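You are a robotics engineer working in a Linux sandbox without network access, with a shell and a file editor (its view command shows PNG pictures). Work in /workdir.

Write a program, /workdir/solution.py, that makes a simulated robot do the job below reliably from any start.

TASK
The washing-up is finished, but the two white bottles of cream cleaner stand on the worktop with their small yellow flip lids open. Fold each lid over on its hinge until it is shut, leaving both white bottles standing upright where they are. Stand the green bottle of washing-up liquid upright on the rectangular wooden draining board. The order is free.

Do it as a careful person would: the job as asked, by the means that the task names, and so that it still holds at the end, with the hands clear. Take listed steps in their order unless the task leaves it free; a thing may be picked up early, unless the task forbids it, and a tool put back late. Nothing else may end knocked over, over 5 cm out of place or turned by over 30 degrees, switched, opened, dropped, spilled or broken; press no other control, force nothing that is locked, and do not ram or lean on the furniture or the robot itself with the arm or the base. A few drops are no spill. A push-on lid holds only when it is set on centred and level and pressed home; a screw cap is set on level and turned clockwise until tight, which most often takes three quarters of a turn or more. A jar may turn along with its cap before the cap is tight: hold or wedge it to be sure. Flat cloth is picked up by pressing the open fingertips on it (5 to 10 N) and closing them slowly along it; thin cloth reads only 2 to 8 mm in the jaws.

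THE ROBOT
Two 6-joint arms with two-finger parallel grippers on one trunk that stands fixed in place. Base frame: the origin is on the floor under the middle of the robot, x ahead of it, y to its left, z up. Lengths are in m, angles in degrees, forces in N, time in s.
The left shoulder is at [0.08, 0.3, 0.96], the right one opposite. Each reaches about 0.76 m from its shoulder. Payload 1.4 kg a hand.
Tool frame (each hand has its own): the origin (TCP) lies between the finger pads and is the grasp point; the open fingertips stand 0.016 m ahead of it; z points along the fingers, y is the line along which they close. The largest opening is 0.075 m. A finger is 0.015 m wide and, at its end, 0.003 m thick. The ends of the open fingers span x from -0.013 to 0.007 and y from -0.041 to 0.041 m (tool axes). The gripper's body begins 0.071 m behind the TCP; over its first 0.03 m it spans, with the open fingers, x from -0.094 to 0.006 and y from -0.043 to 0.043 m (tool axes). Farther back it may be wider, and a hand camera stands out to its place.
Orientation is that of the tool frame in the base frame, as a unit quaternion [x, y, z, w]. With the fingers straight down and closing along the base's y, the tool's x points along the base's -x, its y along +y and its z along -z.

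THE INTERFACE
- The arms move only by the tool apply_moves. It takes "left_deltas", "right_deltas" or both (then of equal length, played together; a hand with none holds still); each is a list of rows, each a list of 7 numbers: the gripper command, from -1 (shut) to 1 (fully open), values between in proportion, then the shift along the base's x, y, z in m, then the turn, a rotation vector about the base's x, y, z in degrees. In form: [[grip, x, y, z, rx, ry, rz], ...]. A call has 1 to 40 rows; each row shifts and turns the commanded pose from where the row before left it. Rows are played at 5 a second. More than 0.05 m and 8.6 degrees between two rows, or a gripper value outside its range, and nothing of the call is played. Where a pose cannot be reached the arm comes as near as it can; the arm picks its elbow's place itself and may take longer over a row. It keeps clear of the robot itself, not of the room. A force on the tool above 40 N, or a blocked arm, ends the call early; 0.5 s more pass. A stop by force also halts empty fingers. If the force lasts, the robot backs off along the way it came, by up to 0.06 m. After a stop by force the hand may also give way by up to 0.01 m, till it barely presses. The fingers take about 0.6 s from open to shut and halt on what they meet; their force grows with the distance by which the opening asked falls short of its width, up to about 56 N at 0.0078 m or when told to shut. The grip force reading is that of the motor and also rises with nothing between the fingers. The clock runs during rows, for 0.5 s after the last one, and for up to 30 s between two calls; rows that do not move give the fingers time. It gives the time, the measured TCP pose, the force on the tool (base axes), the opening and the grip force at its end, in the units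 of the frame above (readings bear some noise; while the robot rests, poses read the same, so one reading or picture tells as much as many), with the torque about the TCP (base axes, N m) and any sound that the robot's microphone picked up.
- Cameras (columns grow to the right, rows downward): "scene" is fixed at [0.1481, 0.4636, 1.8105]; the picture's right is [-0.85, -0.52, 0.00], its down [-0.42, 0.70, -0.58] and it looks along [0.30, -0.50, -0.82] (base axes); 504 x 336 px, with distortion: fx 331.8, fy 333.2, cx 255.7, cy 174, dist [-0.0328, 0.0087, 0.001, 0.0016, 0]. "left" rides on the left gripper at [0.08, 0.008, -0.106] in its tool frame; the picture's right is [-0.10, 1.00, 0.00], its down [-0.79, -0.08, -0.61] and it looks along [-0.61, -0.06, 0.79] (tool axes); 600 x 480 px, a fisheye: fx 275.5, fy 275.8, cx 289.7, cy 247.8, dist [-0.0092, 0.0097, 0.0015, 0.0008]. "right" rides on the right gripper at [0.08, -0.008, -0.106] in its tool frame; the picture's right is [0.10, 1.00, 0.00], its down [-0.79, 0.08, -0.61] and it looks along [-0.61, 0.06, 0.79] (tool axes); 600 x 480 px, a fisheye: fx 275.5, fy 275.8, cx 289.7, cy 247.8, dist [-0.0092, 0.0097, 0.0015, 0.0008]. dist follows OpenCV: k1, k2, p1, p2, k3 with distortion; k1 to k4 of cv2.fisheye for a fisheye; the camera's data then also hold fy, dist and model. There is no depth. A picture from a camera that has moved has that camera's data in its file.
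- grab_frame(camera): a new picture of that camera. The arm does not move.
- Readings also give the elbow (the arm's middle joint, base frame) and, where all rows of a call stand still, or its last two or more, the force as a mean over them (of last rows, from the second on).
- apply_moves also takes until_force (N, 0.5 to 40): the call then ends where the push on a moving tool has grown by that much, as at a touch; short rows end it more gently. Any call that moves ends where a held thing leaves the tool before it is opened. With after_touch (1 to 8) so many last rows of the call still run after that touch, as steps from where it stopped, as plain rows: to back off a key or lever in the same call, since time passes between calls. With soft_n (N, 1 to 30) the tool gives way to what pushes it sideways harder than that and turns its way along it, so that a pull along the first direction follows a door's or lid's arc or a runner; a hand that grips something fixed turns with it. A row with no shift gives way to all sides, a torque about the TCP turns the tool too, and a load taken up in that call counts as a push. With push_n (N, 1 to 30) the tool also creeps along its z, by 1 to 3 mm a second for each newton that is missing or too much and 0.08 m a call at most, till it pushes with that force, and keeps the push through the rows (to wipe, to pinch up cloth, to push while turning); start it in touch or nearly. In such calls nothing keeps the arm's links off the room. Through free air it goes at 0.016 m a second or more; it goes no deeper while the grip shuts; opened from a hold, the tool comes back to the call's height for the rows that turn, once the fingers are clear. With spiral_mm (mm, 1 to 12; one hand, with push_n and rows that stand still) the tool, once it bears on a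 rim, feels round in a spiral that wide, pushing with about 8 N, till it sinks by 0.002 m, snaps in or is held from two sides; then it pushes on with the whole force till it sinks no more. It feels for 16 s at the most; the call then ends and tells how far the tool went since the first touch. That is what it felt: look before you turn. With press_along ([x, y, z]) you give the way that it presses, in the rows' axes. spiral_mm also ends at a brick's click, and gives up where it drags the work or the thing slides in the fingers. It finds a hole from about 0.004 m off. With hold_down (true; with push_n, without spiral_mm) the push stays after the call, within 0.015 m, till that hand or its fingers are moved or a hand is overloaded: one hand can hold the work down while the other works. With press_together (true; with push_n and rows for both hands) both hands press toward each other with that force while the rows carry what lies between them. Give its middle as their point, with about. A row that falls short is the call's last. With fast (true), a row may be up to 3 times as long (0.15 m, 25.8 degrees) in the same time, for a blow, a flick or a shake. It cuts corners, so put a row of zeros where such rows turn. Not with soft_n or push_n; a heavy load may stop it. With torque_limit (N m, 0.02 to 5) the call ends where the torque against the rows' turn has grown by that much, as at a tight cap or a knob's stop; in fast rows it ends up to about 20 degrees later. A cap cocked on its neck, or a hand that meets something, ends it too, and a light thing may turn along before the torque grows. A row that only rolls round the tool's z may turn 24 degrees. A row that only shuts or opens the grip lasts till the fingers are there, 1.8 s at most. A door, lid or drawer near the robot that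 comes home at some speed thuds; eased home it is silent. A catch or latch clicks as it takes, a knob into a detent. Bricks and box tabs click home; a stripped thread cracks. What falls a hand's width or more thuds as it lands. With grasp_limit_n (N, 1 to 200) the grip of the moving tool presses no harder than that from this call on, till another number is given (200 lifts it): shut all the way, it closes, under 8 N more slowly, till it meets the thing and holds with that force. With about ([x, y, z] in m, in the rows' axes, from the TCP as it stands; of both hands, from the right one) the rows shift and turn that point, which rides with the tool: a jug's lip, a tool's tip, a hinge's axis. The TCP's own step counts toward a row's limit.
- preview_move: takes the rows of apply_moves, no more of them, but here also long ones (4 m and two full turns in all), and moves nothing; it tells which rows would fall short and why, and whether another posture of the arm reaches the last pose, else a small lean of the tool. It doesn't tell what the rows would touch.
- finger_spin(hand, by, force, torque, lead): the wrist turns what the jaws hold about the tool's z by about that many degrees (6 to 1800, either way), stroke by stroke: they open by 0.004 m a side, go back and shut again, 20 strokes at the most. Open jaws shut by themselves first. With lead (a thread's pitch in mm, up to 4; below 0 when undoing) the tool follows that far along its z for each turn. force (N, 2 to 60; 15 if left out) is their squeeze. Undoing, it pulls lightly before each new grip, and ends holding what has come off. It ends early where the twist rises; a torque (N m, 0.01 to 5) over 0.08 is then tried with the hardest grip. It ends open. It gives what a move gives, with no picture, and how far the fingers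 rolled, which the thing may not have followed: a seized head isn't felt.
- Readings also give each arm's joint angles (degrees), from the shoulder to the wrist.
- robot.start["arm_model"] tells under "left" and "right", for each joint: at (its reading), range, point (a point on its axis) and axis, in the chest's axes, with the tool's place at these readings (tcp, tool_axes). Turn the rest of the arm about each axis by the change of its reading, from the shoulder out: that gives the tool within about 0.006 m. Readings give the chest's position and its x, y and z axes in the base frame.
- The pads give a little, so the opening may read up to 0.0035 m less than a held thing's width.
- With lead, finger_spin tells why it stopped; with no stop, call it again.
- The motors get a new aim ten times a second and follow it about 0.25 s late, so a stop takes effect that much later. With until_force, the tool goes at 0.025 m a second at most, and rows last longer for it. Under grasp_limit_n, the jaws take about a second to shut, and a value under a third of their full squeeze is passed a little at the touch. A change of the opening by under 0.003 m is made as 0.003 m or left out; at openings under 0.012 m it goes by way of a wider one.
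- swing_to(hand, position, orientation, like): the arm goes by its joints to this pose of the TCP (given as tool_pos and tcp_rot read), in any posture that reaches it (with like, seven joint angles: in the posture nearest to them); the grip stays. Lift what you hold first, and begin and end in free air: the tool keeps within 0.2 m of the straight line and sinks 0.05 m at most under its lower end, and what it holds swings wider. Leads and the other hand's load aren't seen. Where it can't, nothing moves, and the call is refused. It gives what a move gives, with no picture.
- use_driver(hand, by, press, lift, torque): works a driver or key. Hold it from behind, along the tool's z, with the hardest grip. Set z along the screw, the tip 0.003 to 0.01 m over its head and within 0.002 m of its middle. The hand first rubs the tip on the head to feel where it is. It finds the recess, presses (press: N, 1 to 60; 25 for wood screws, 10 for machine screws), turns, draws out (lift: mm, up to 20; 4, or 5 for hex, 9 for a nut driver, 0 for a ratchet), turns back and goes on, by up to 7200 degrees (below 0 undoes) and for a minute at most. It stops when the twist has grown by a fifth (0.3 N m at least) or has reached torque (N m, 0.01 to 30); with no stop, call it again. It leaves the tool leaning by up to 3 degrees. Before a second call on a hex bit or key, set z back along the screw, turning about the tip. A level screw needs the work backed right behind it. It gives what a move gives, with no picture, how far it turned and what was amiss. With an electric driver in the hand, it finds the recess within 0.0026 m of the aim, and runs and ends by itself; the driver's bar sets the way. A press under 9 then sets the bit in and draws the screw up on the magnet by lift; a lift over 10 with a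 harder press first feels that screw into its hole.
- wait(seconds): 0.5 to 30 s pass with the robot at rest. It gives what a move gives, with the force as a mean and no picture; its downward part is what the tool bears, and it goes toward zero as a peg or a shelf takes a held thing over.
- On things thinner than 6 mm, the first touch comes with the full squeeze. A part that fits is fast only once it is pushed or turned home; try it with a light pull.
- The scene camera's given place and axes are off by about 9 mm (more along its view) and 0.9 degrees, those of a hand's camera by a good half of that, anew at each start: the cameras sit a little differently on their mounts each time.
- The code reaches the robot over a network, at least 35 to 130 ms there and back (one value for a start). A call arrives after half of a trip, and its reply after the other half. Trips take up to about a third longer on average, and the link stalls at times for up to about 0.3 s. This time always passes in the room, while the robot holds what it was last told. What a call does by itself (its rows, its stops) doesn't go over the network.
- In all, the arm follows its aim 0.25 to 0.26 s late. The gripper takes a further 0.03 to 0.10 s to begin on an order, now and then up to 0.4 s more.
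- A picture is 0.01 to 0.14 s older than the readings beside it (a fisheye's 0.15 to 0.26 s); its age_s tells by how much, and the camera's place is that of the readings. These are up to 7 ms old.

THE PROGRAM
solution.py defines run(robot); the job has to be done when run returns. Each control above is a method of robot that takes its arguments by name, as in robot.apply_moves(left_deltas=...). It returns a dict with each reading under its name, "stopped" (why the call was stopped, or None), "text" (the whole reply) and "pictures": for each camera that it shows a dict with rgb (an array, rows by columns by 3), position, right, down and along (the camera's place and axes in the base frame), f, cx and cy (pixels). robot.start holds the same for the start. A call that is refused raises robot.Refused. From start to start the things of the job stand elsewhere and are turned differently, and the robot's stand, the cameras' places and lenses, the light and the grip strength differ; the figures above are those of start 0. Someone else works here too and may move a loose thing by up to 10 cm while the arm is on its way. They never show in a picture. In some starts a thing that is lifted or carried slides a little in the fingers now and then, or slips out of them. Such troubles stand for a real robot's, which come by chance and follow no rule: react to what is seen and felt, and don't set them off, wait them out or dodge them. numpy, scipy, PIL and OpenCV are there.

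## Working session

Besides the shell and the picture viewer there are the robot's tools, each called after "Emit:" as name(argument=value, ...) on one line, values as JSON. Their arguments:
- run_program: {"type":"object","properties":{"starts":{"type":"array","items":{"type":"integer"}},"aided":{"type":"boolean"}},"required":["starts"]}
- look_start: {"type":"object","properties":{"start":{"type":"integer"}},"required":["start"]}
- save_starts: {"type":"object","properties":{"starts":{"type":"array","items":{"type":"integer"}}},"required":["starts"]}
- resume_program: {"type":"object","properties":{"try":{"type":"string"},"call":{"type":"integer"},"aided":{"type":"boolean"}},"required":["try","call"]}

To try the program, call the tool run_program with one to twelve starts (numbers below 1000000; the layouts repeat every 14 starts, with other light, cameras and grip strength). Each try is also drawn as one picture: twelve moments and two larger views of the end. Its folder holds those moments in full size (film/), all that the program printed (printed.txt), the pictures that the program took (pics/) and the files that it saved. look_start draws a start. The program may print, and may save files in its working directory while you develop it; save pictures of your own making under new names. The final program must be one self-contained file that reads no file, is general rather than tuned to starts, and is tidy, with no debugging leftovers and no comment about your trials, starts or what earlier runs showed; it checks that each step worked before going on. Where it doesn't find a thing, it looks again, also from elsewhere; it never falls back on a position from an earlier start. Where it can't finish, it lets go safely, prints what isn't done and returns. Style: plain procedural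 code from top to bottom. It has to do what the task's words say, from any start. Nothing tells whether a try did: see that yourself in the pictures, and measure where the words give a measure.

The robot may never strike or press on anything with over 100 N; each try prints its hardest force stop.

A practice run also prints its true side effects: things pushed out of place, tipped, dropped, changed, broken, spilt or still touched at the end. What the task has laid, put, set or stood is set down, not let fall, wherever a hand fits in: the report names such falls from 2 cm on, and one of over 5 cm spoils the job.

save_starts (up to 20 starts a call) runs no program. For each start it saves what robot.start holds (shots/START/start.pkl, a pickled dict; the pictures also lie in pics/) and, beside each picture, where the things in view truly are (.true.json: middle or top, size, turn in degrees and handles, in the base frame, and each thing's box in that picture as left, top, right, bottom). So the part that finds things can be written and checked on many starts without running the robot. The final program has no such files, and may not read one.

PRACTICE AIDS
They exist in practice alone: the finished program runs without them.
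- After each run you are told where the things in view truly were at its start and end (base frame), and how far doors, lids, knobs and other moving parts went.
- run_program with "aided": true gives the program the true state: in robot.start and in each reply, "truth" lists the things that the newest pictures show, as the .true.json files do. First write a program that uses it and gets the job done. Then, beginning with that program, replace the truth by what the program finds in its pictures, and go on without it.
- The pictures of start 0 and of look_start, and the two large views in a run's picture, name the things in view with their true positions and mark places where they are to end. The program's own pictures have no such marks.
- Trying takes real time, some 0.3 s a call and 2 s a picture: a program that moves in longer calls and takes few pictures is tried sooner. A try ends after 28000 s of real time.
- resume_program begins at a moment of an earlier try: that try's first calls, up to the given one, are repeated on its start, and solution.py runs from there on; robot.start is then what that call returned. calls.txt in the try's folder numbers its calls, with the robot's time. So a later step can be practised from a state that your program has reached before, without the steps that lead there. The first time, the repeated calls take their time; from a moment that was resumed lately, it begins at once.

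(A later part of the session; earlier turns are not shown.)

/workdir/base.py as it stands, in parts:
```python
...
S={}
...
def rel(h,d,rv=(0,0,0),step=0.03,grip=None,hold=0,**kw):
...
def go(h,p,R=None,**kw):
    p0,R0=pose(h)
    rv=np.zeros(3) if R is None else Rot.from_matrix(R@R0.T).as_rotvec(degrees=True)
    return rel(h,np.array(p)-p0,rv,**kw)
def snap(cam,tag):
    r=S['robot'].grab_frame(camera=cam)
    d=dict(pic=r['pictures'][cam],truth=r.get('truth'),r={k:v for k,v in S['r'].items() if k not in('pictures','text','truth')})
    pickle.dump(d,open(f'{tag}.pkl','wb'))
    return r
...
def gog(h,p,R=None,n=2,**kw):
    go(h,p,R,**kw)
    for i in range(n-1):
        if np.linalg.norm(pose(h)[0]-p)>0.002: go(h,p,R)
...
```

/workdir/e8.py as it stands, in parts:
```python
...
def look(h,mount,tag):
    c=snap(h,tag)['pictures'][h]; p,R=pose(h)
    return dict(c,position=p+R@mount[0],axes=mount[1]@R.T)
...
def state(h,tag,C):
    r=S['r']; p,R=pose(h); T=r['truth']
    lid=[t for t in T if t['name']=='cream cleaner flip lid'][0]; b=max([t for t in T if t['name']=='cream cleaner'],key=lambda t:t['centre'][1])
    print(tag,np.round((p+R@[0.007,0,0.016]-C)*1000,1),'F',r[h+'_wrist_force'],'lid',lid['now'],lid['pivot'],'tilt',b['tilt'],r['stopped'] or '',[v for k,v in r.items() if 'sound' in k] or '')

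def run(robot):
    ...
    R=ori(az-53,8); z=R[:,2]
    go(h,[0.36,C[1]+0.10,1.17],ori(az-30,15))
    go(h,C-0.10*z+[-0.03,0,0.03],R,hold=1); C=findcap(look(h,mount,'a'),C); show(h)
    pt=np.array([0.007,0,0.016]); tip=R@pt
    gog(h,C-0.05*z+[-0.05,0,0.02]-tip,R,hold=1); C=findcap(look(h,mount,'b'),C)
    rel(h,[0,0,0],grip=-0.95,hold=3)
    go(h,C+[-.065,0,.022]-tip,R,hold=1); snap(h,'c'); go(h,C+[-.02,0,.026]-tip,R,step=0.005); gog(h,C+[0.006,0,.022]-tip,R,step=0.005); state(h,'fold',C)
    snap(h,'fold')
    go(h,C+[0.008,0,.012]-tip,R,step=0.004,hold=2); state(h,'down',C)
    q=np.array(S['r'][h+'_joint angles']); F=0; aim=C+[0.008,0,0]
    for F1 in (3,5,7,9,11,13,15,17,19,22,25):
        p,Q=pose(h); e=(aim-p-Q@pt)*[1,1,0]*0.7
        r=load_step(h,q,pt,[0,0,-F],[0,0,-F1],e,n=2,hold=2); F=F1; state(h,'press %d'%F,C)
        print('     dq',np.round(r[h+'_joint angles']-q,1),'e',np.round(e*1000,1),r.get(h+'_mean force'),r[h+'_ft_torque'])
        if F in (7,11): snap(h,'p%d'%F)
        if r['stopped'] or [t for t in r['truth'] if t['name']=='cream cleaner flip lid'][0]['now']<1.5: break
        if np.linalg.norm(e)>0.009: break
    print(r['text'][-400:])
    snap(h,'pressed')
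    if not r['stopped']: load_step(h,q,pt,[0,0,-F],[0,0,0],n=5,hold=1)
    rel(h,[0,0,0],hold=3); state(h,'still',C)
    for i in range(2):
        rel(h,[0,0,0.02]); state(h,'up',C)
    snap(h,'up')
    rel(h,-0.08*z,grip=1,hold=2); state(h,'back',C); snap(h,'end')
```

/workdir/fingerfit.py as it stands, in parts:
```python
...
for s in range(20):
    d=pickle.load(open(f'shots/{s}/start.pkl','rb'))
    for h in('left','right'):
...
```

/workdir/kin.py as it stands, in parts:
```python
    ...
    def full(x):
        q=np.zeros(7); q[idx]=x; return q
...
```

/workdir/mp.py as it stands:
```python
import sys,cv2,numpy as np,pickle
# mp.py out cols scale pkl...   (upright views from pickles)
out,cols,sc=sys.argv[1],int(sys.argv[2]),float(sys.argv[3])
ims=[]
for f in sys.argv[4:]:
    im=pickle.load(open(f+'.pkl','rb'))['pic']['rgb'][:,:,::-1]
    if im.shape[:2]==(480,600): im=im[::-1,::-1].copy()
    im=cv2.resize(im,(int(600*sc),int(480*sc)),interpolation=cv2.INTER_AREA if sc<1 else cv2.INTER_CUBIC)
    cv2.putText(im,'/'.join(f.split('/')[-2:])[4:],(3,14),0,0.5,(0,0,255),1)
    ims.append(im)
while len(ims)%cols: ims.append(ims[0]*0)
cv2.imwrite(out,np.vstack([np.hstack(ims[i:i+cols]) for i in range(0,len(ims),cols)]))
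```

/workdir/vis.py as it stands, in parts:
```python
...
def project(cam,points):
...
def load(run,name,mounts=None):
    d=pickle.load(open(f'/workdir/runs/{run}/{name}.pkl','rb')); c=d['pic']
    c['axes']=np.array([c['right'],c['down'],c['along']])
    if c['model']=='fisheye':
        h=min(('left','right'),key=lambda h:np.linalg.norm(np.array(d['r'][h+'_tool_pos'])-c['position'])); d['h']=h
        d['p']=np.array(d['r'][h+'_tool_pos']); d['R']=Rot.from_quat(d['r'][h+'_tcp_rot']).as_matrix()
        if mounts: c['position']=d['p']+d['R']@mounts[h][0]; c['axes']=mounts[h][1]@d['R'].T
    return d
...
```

View /workdir/tmp/m.png

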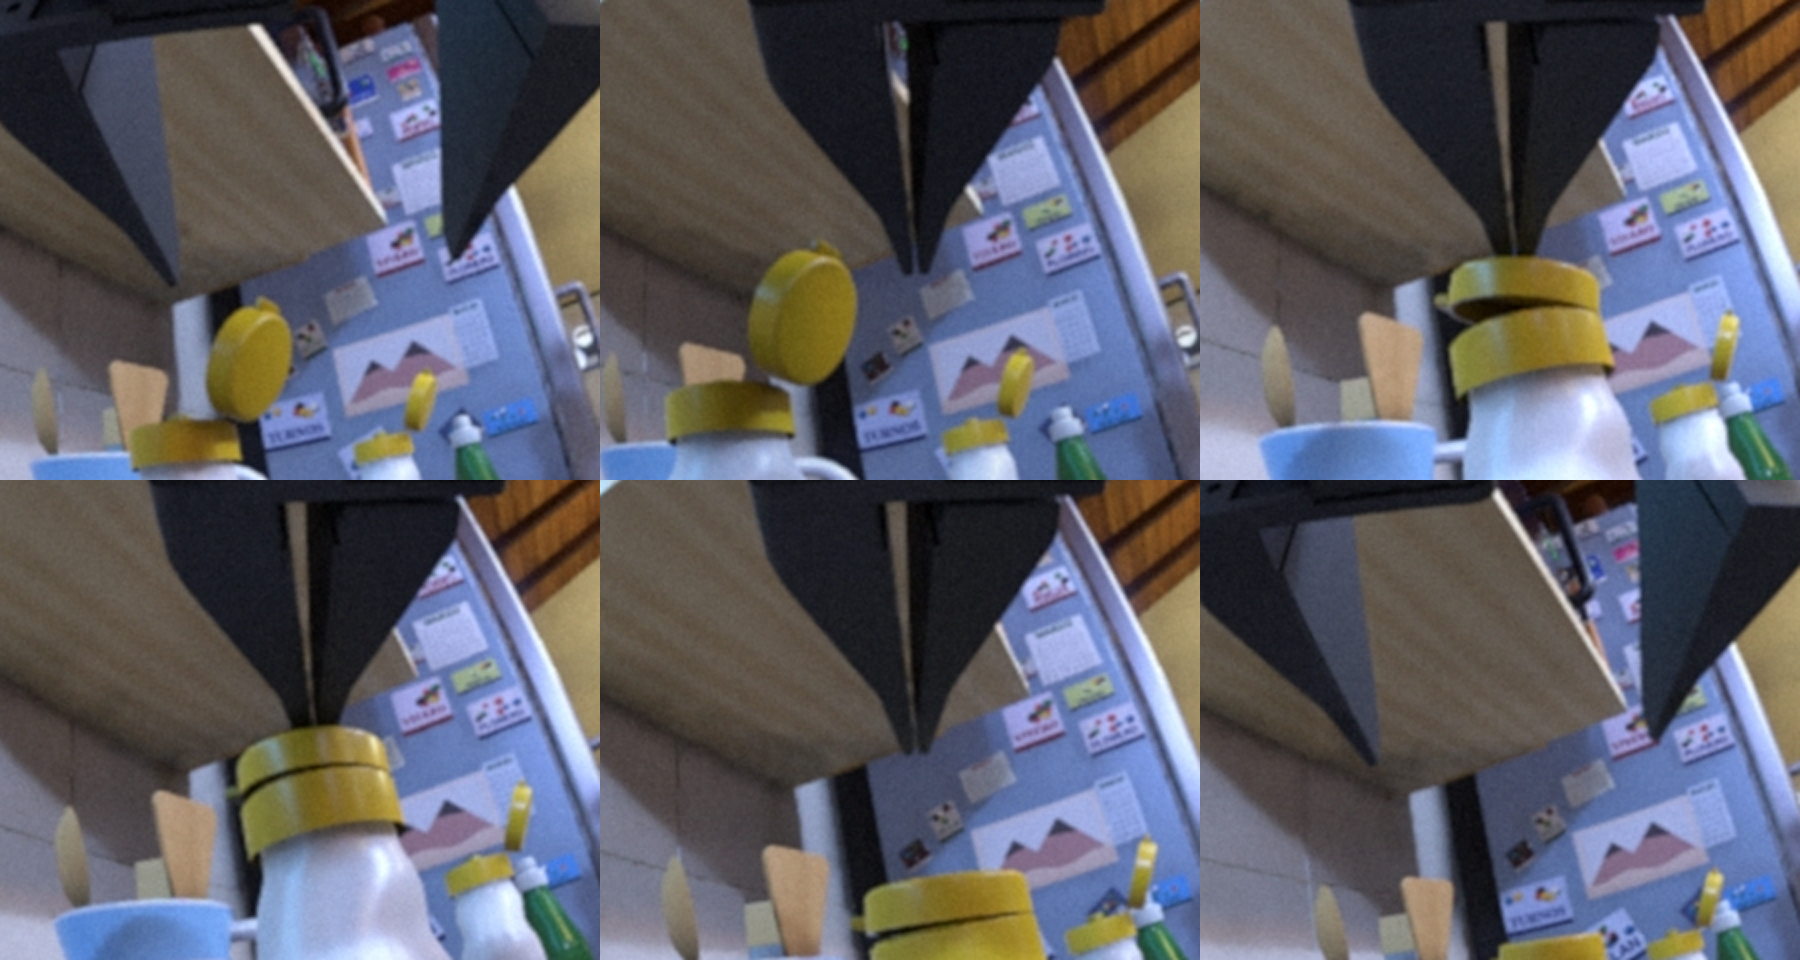

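```bash
cd /workdir && python3 - <<'E'
src=open('e8.py').read()
src=src.replace("aim=C+[0.008,0,0]","aim=C+[0.018,0,0]").replace("go(h,C+[0.008,0,.012]-tip,R,step=0.004,hold=2)","gog(h,C+[0.016,0,.022]-tip,R,step=0.004,hold=2); go(h,C+[0.016,0,.014]-tip,R,step=0.004,hold=2)")
src=src.replace("r['stopped'] or '',[v for k,v in r.items() if 'sound' in k] or '')","r['stopped'] or '',[(k,r[k]) for k in r if k not in S['robot'].start and 'mean' not in k and 'allow' not in k] or '')")
src=src.replace("        print('     dq'","        #print('     dq'").replace("    print(r['text'][-400:])\n","")
open('e8.py','w').write(src)
E
cat base.py vis.py e8.py > solution.py
```

```text
(no output)
```

Emit:
run_program(starts=[1], aided=true)

```text
start 1: the program ran to its end; ended at 42 s after 39 calls; force stops 0; side effects: none; picture: runs/010_start1/film.png
truly, at the start (base frame, m): cream cleaner flip lid middle [0.517, 0.17, 1.122], turned to 120.0 degrees (shut 0.0, open 150.0); second cream cleaner flip lid middle [0.497, -0.03, 1.122], turned to 120.0 degrees (shut 0.0, open 150.0); washing-up liquid middle [0.498, -0.241, 1.012], turned 124.0 degrees; draining board middle [0.75, -0.09, 0.91], turned -90.0 degrees; cream cleaner middle [0.55, 0.17, 1.003], turned 90.0 degrees; end top drawer middle [0.61, -0.277, 0.735], slid to 0.0 (shut 0.0, open 0.4); cream cleaner middle [0.53, -0.03, 1.003], turned 90.0 degrees; sink cupboard right door middle [0.423, 0.198, 0.481], turned to 0.0 degrees (shut 0.0, open 100.0)
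truly, at the end (base frame, m): cream cleaner flip lid middle [0.55, 0.17, 1.112], turned to 5.2 degrees (shut 0.0, open 150.0); second cream cleaner flip lid middle [0.497, -0.03, 1.122], turned to 120.0 degrees (shut 0.0, open 150.0); washing-up liquid middle [0.498, -0.241, 1.012], turned 124.0 degrees; draining board middle [0.75, -0.09, 0.91], turned -90.0 degrees; cream cleaner middle [0.55, 0.17, 1.003], turned 90.0 degrees; fork middle [0.774, 0.175, 0.992], turned 68.0 degrees; wooden spatula middle [0.702, 0.017, 1.056], turned 164.0 degrees; soup spoon middle [0.809, 0.207, 0.992], turned 11.0 degrees; fork middle [0.809, 0.164, 0.977], turned 153.0 degrees; cream cleaner middle [0.53, -0.03, 1.003], turned 90.0 degrees; wooden spoon middle [0.755, 0.041, 1.06], turned 63.0 degrees; enamel jug middle [0.706, -0.01, 1.02], turned -148.0 degrees; fork middle [0.846, 0.178, 0.992], turned -68.0 degrees; cutlery drainer middle [0.81, 0.165, 0.97], turned -90.0 degrees; magnetic card middle [0.457, -0.598, 1.13], turned -180.0 degrees; soup spoon middle [0.836, 0.136, 0.991], turned -144.0 degrees
truly, parts that move: cream cleaner flip lid turns from 0 (shut) to 150 (open) degrees: 120 at the start, 3.6 to 120 on the way, 5.2 at the end; second cream cleaner flip lid turns from 0 (shut) to 150 (open) degrees: 120 at the start, 120 to 120 on the way, 120 at the end; end top drawer slides from 0 (shut) to 400 (open) mm: 0 at the start, 0 to 0 on the way, 0 at the end; sink cupboard right door turns from 0 (shut) to 100 (open) degrees: 0 at the start, 0 to 0 on the way, 0 at the end
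cap [  0.5548   0.1626   1.093  112.0403] 0.8018867924528302
 left t 12.3 p [0.4834 0.2645 1.1492] yaw -67.5 dip 7.8 yz 0.1 F [-4.0, -5.2, -4.6] w 0.0749 0.1 q [-17.0, 15.9, 0.0, 73.6, 55.6, 9.6, -54.8] None 
cap [  0.5584   0.1677   1.0883 112.9477] 0.7867647058823529
fold [ 6.2  0.2 22.2] F [-5.7, -0.1, -2.6] lid 21.4 [0.53, 0.17, 1.107] tilt 0  
down [17.8 -0.1 16. ] F [0.2, 1.2, 1.6] lid 5.3 [0.53, 0.17, 1.107] tilt 0  
press 3 [18.5  0.1 14.5] F [-0.1, -0.4, 2.8] lid 4.9 [0.53, 0.17, 1.107] tilt 0  
press 5 [18.9 -0.1 14. ] F [2.8, 0.5, 6.3] lid 4.6 [0.53, 0.17, 1.107] tilt 0  
press 7 [17.9 -0.1 13.3] F [3.5, 0.5, 9.0] lid 4.5 [0.53, 0.17, 1.107] tilt 0  
press 9 [17.5 -0.3 12.8] F [1.3, 1.3, 10.6] lid 4.3 [0.53, 0.17, 1.107] tilt 0  
press 11 [17.1 -0.1 12.3] F [2.4, 0.5, 11.6] lid 4.1 [0.53, 0.17, 1.107] tilt 0  
press 13 [16.8 -0.1 12. ] F [-0.9, -0.7, 13.3] lid 4.0 [0.53, 0.17, 1.107] tilt 0  
press 15 [17.7 -0.4 11.4] F [-1.0, 0.2, 14.1] lid 3.8 [0.53, 0.17, 1.107] tilt 0  
press 17 [19.2  0.  10.9] F [-0.5, -0.1, 16.6] lid 3.6 [0.532, 0.17, 1.107] tilt 0  
press 19 [20.3 -0.8 16.5] F [-2.1, -0.1, -1.0] lid 5.3 [0.532, 0.17, 1.107] tilt 0 stopped in row 4 (left hand): the arm was blocked (hand on something outside); the commanded pose is now the measured one [('stops so far', 1), ('stopped in row 4 (left hand)', 'the arm was blocked (hand on something outside); the commanded pose is now the measured one')]
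still [20.  -0.9 15.3] F [-0.7, -1.5, -1.2] lid 5.1 [0.53, 0.17, 1.107] tilt 0  [('stops so far', 1)]
up [18.2 -0.  31.1] F [-4.3, -0.3, -2.4] lid 5.2 [0.53, 0.17, 1.107] tilt 0  [('stops so far', 1)]
up [18.5  0.2 52.4] F [-8.1, -2.3, -5.3] lid 5.2 [0.53, 0.17, 1.107] tilt 0  [('stops so far', 1)]
back [-10.   72.2  64.2] F [-4.9, -3.5, -2.6] lid 5.2 [0.53, 0.17, 1.107] tilt 0  [('stops so far', 1)]
```

```bash
cd /workdir && python3 - <<'E'
src=open('e8.py').read()
a=src.index("    go(h,C+[0.016,0,.014]-tip") if "    go(h,C+[0.016,0,.014]-tip" in src else src.index("    gog(h,C+[0.016,0,.022]")
src=src[:a]+'''    gog(h,C+[0.012,0,.022]-tip,R,step=0.004,hold=2); go(h,C+[0.012,0,.014]-tip,R,step=0.004,hold=2); state(h,'down',C)
    q=np.array(S['r'][h+'_joint angles'])
    for v in (0.03,0.05):
        gog(h,C+[0.011,0,.05]-tip,R,n=3,hold=1); state(h,'above',C)
        n=int(round(0.09/v)); g=S['grip'][h]
        S['r']=r=robot.apply_moves(left_deltas=[[g,0,0,-v,0,0,0]]*n+[[g,0,0,0,0,0,0]]+[[g,0,0,v,0,0,0]]*n); state(h,'tap %.2f'%v,C)
        print(r['text'][-200:])
        if [t for t in r['truth'] if t['name']=='cream cleaner flip lid'][0]['now']<1.5: break
    gog(h,C+[0.0,0,.025]-tip,R,hold=1); snap(h,'up')
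    rel(h,-0.08*z,grip=1,hold=2); state(h,'back',C); snap(h,'end')
'''
open('e9.py','w').write(src)
E
cat base.py vis.py e9.py > solution.py
```

```text
(no output)
```

Emit:
run_program(starts=[1], aided=true)

```text
start 1: the program ran to its end; ended at 35 s after 31 calls; force stops 0; side effects: none; picture: runs/011_start1/film.png
truly, at the start (base frame, m): cream cleaner flip lid middle [0.517, 0.17, 1.122], turned to 120.0 degrees (shut 0.0, open 150.0); second cream cleaner flip lid middle [0.497, -0.03, 1.122], turned to 120.0 degrees (shut 0.0, open 150.0); washing-up liquid middle [0.498, -0.241, 1.012], turned 124.0 degrees; draining board middle [0.75, -0.09, 0.91], turned -90.0 degrees; cream cleaner middle [0.55, 0.17, 1.003], turned 90.0 degrees; end top drawer middle [0.61, -0.277, 0.735], slid to 0.0 (shut 0.0, open 0.4); cream cleaner middle [0.53, -0.03, 1.003], turned 90.0 degrees; sink cupboard right door middle [0.423, 0.198, 0.481], turned to 0.0 degrees (shut 0.0, open 100.0)
truly, at the end (base frame, m): cream cleaner flip lid middle [0.55, 0.17, 1.11], turned to -0.0 degrees (shut 0.0, open 150.0); second cream cleaner flip lid middle [0.497, -0.03, 1.122], turned to 120.0 degrees (shut 0.0, open 150.0); washing-up liquid middle [0.498, -0.241, 1.012], turned 124.0 degrees; draining board middle [0.75, -0.09, 0.91], turned -90.0 degrees; cream cleaner middle [0.55, 0.17, 1.003], turned 90.0 degrees; fork middle [0.774, 0.175, 0.992], turned 68.0 degrees; cream cleaner middle [0.53, -0.03, 1.003], turned 90.0 degrees; wooden spatula middle [0.702, 0.017, 1.056], turned 164.0 degrees; soup spoon middle [0.809, 0.207, 0.992], turned 11.0 degrees; fork middle [0.809, 0.164, 0.977], turned 153.0 degrees; wooden spoon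 middle [0.755, 0.041, 1.06], turned 63.0 degrees; enamel jug middle [0.706, -0.01, 1.02], turned -148.0 degrees; magnetic card middle [0.457, -0.598, 1.13], turned -180.0 degrees; cutlery drainer middle [0.81, 0.165, 0.97], turned -90.0 degrees; fork middle [0.846, 0.178, 0.992], turned -68.0 degrees; pastry brush middle [0.751, -0.023, 1.05], turned -67.0 degrees
truly, parts that move: cream cleaner flip lid turns from 0 (shut) to 150 (open) degrees: 120 at the start, -0 to 120 on the way, -0 at the end; second cream cleaner flip lid turns from 0 (shut) to 150 (open) degrees: 120 at the start, 120 to 120 on the way, 120 at the end; end top drawer slides from 0 (shut) to 400 (open) mm: 0 at the start, 0 to 0 on the way, 0 at the end; sink cupboard right door turns from 0 (shut) to 100 (open) degrees: 0 at the start, 0 to 0 on the way, 0 at the end
cap [  0.554    0.1632   1.0933 111.4587] 0.8
 left t 12.6 p [0.4834 0.2643 1.1508] yaw -67.7 dip 7.7 yz 0.5 F [-4.1, -5.0, -3.9] w 0.0749 0.0 q [-17.0, 16.2, 0.0, 72.7, 56.7, 9.3, -55.9] None 
cap [  0.5586   0.1673   1.0878 113.2135] 0.7675276752767528
fold [ 7.7 -0.1 22.8] F [-5.2, -1.3, -1.7] lid 20.6 [0.53, 0.17, 1.107] tilt 0  
down [12.6 -0.4 17. ] F [1.0, 0.9, 1.0] lid 8.2 [0.53, 0.17, 1.107] tilt 0  
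above [11.5 -0.3 48.4] F [-7.9, -1.1, -3.2] lid 8.2 [0.53, 0.17, 1.107] tilt 0  
tap 0.03 [10.4 -0.4 48.6] F [-5.0, -1.7, -5.1] lid 5.3 [0.53, 0.17, 1.107] tilt 0  
bow: [-0.0851, -0.3272, 1.164]
left joints allow a turn about the tool's z of: [90.0, -140.0]
chest position: [-0.0001, -0.0002, 0.9599]
chest axes: [[1.0, 0.0, 0.0], [0.0, 1.0, 0.0], [0.0, 0.0, 1.0]]
above [12.   0.7 51.2] F [-5.6, -1.0, -2.5] lid 5.3 [0.53, 0.17, 1.107] tilt 0  
tap 0.05 [11.3  0.8 49.5] F [-4.9, -2.1, -3.3] lid -0.0 [0.53, 0.17, 1.107] tilt 0  [('heard', 'click')]
, -0.3272, 1.164]
left joints allow a turn about the tool's z of: [90.0, -140.0]
chest position: [-0.0001, -0.0002, 0.9599]
chest axes: [[1.0, 0.0, 0.0], [0.0, 1.0, 0.0], [0.0, 0.0, 1.0]]
heard: click
back [-34.7  71.3  45.2] F [-2.5, -2.7, -0.2] lid -0.0 [0.53, 0.17, 1.107] tilt 0
```

```bash
cd /workdir
ls shots/0 shots/0/pics; python3 - <<'E'
import pickle,cv2,numpy as np
ims=[]
for s in range(14):
    d=pickle.load(open(f'shots/{s}/start.pkl','rb')); c=d['pictures']['scene']
    print(s,np.round(c['position'],2),np.round(c['along'],2),round(c['f']),c['rgb'].shape)
    im=c['rgb'][:,:,::-1].copy(); cv2.putText(im,str(s),(3,16),0,0.6,(0,0,255),2); ims.append(im)
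ims+= [ims[0]*0]*2
cv2.imwrite('tmp/m.png',np.vstack([np.hstack(ims[i:i+4]) for i in range(0,16,4)]))
E
```

```text
shots/0:
pics
start.pkl

shots/0/pics:
000_left.json
000_left.png
000_left.true.json
000_right.json
000_right.png
000_right.true.json
000_scene.json
000_scene.png
000_scene.true.json
0 [0.15 0.46 1.81] [ 0.3  -0.5  -0.82] 332 (336, 504, 3)
1 [ 0.23 -0.56  1.77] [ 0.34  0.63 -0.7 ] 389 (336, 504, 3)
2 [0.   0.95 1.76] [ 0.32 -0.77 -0.56] 433 (336, 504, 3)
3 [0.02 0.58 2.11] [ 0.34 -0.41 -0.85] 444 (336, 504, 3)
4 [0.21 0.53 1.8 ] [ 0.22 -0.56 -0.8 ] 339 (336, 504, 3)
5 [-0.05 -0.79  1.93] [ 0.41  0.61 -0.68] 424 (336, 504, 3)
6 [0.15 0.54 1.78] [ 0.23 -0.61 -0.75] 357 (336, 504, 3)
7 [ 0.12 -0.84  1.96] [ 0.26  0.67 -0.7 ] 411 (336, 504, 3)
8 [-0.25  0.61  2.01] [ 0.53 -0.41 -0.74] 444 (336, 504, 3)
9 [0.27 0.72 1.67] [ 0.15 -0.84 -0.52] 444 (336, 504, 3)
10 [0.04 0.86 1.92] [ 0.31 -0.69 -0.66] 444 (336, 504, 3)
11 [0.14 0.46 1.84] [ 0.35 -0.35 -0.87] 442 (336, 504, 3)
12 [-0.06 -0.5   1.72] [ 0.63  0.45 -0.63] 422 (336, 504, 3)
13 [0.2  0.42 1.88] [ 0.28 -0.58 -0.77] 444 (336, 504, 3)
```

View /workdir/tmp/m.png

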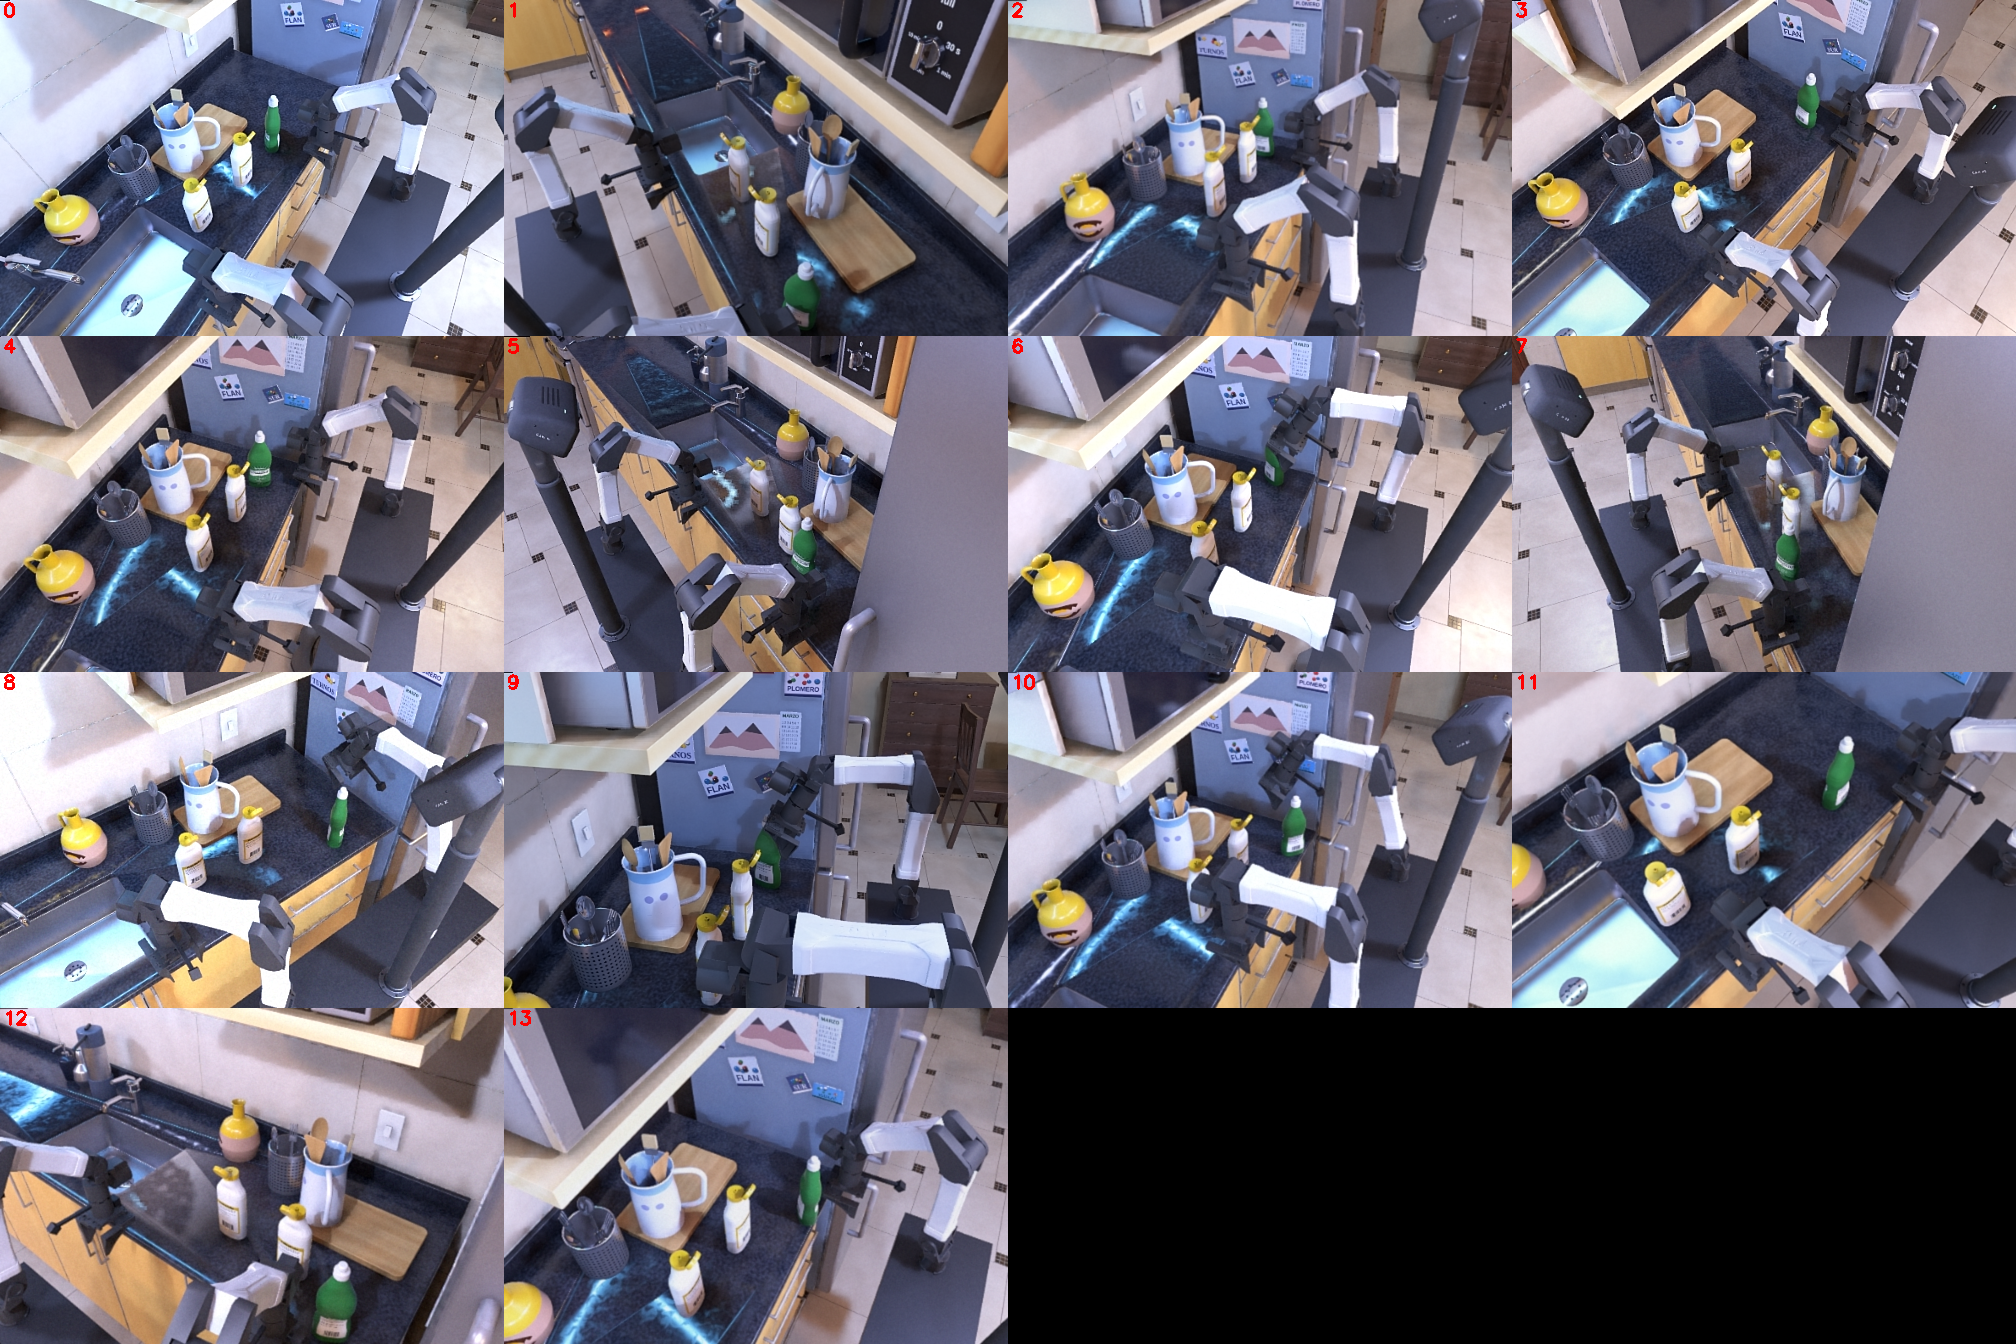

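```bash
cd /workdir && python3 mp.py tmp/m.png 4 0.75 $(for s in 1 6 7 8; do for n in scene homeR g0 g1; do echo runs/004_start$s/$n; done; done); sed -n 1,60p e3.py
```

```text
def run(robot):
    init(robot)
    G=np.array(truth('washing-up liquid')[0]['centre'])
    W=sorted([np.array(t['centre']) for t in truth('cream cleaner')],key=lambda c:c[1])
    retreat()
    snap('scene','scene'); snap('right','homeR'); snap('left','homeL')
    h='right'
    yaw=np.degrees(np.arctan2(G[1]+0.3,G[0]-0.06)); u=np.array([np.cos(np.radians(yaw)),np.sin(np.radians(yaw)),0])
    go(h,[*(G-0.13*u)[:2],1.12],ori(yaw,30),hold=1); snap(h,'g0')
    go(h,[*(G-0.06*u)[:2],1.115],ori(yaw,10),hold=1); snap(h,'g1')
    go(h,[*(G-0.13*u)[:2],1.22],ori(yaw,38),hold=1); snap(h,'b0')
    go(h,[0.27,-0.28,1.14],ori(0,38))
    h='left'
    for i in(1,0):
        yaw=0.5*np.degrees(np.arctan2(W[i][1]-0.3,W[i][0]-0.06)); u=np.array([np.cos(np.radians(yaw)),np.sin(np.radians(yaw)),0])
        go(h,[*(W[i]-0.17*u)[:2],1.15],ori(yaw,30),hold=1); snap(h,f'w{i}a')
        go(h,[*(W[i]-0.09*u)[:2],1.14],ori(yaw,25),hold=1); snap(h,f'w{i}b')
        go(h,[*(W[i]-0.17*u)[:2],1.15],ori(yaw,30))
```

View /workdir/tmp/m.png

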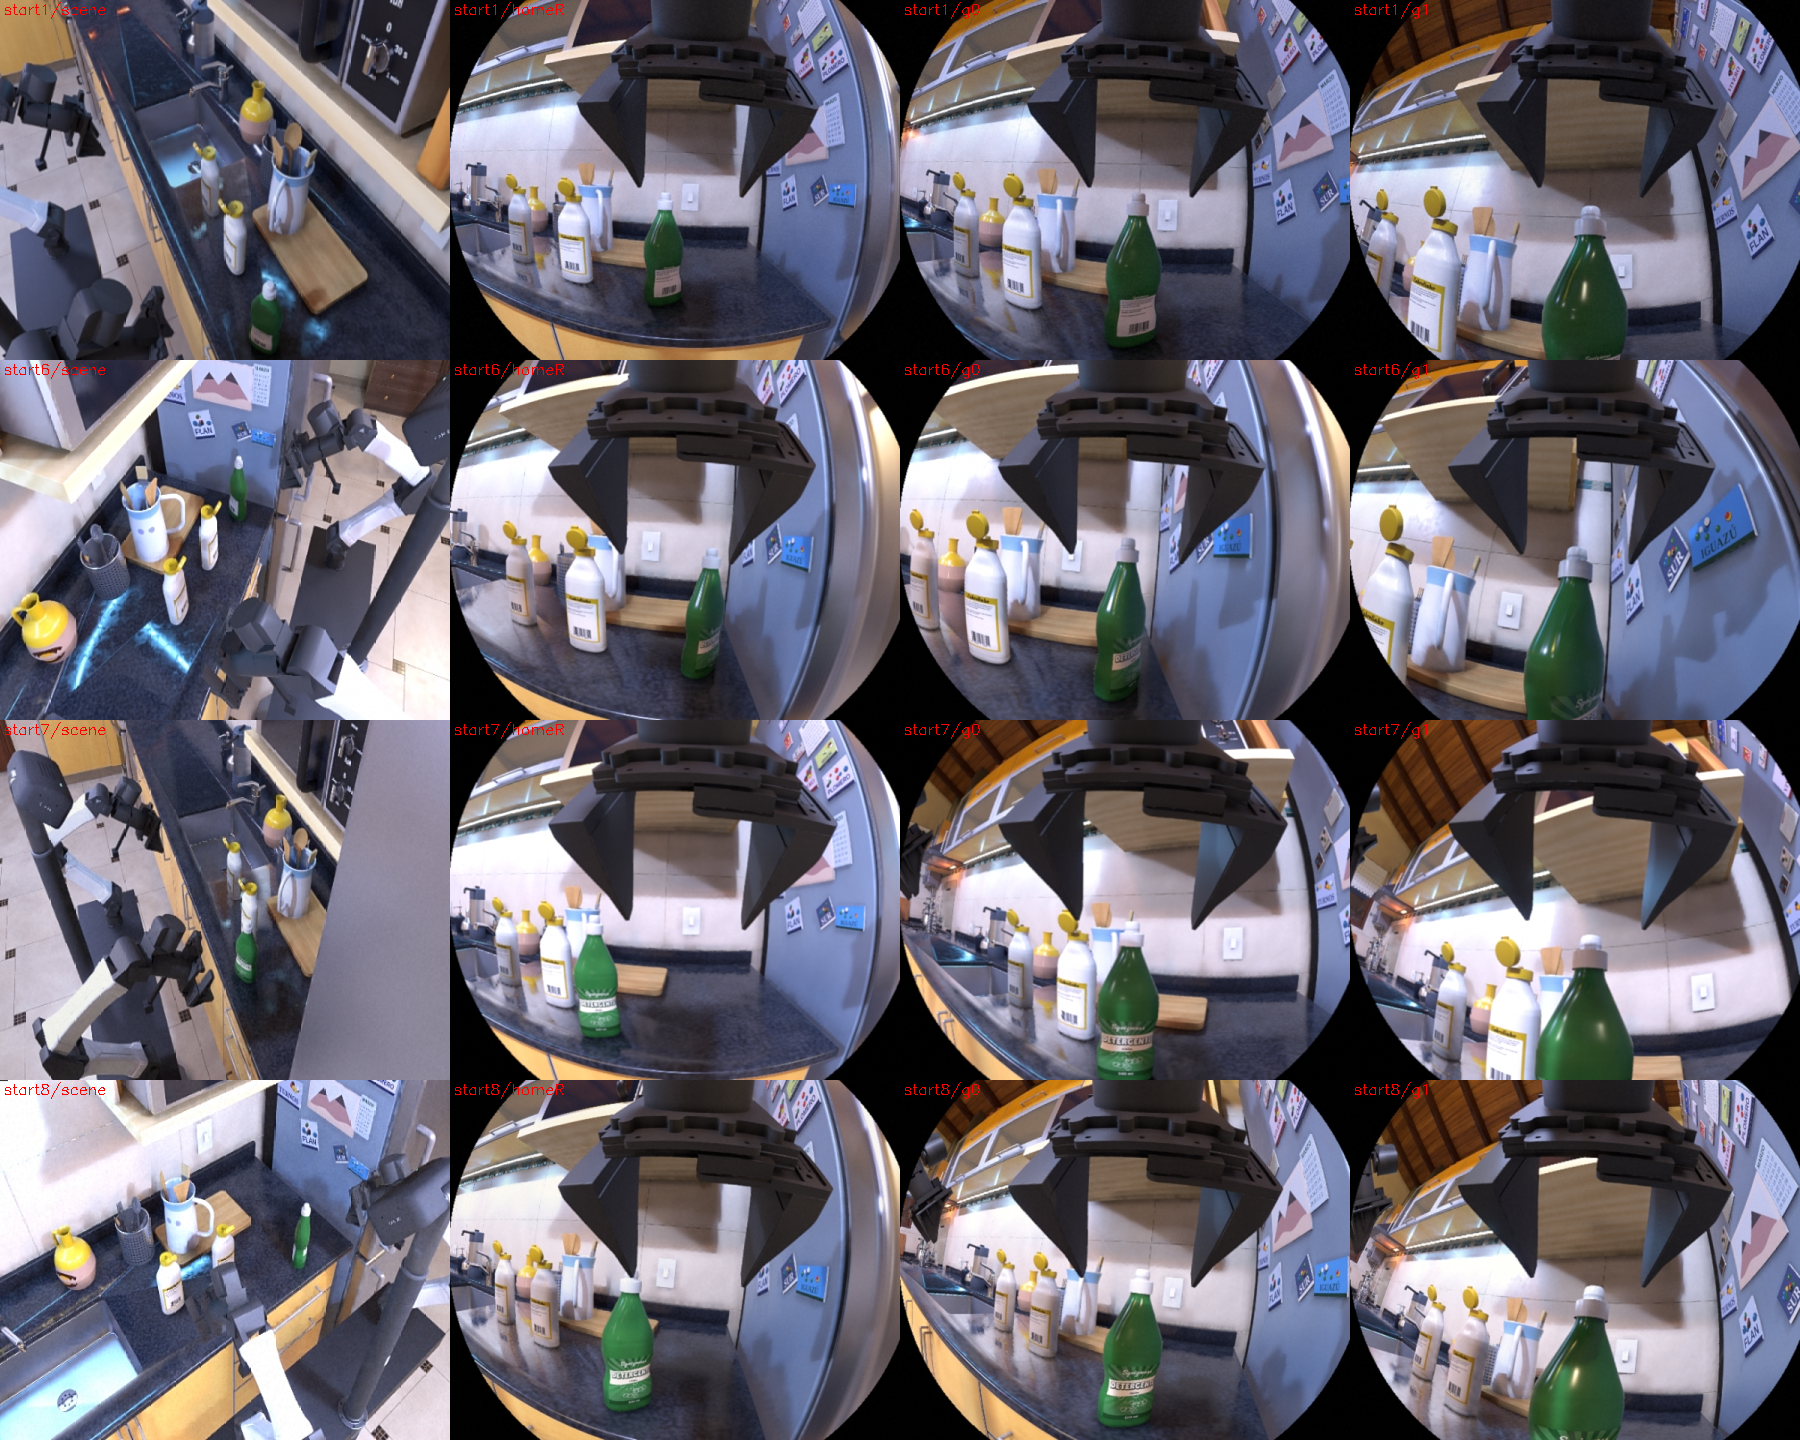

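```bash
cd /workdir && cat > t5.py <<'E'
from vis import *
import json
ims=[]
xs=np.arange(1.0,0.4,-0.003); 
for s in range(20):
    d=pickle.load(open(f'shots/{s}/start.pkl','rb')); c=d['pictures']['scene']; c['axes']=np.array([c['right'],c['down'],c['along']])
    T=json.load(open(f'shots/{s}/pics/000_scene.true.json'))
    if s==0: print(type(T), T[0] if isinstance(T,list) else T.keys())
    T=T if isinstance(T,list) else T['things']
    b=[t for t in T if t['name']=='draining board']
    B=np.array(b[0]['centre']) if b else np.array([0.75,0,0.91])
    ys=np.arange(B[1]+0.3,B[1]-0.3,-0.003)[:200]
    X,Y=np.meshgrid(xs[:200],ys,indexing='ij'); uv=project(c,np.c_[X.ravel(),Y.ravel(),np.full(X.size,0.92)]).astype(np.float32).reshape(200,200,2)
    im=cv2.remap(c['rgb'][:,:,::-1].copy(),uv[...,0],uv[...,1],cv2.INTER_LINEAR); im=cv2.resize(im,None,fx=2,fy=2)
    px=lambda x,y:(int((ys[0]-y)/0.0015),int((1.0-x)/0.0015))
    cv2.rectangle(im,px(B[0]+.1,B[1]+.17),px(B[0]-.1,B[1]-.17),(0,0,255),1); cv2.circle(im,px(B[0]-0.025,B[1]-0.09),26,(0,255,0),1)
    cv2.putText(im,str(s),(3,16),0,0.6,(0,0,255),2); ims.append(im)
cv2.imwrite('tmp/m.png',np.vstack([np.hstack(ims[i:i+5]) for i in range(0,20,5)]))
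E
python3 t5.py
```

```text
<class 'dict'> dict_keys(['time_s', 'things'])
```

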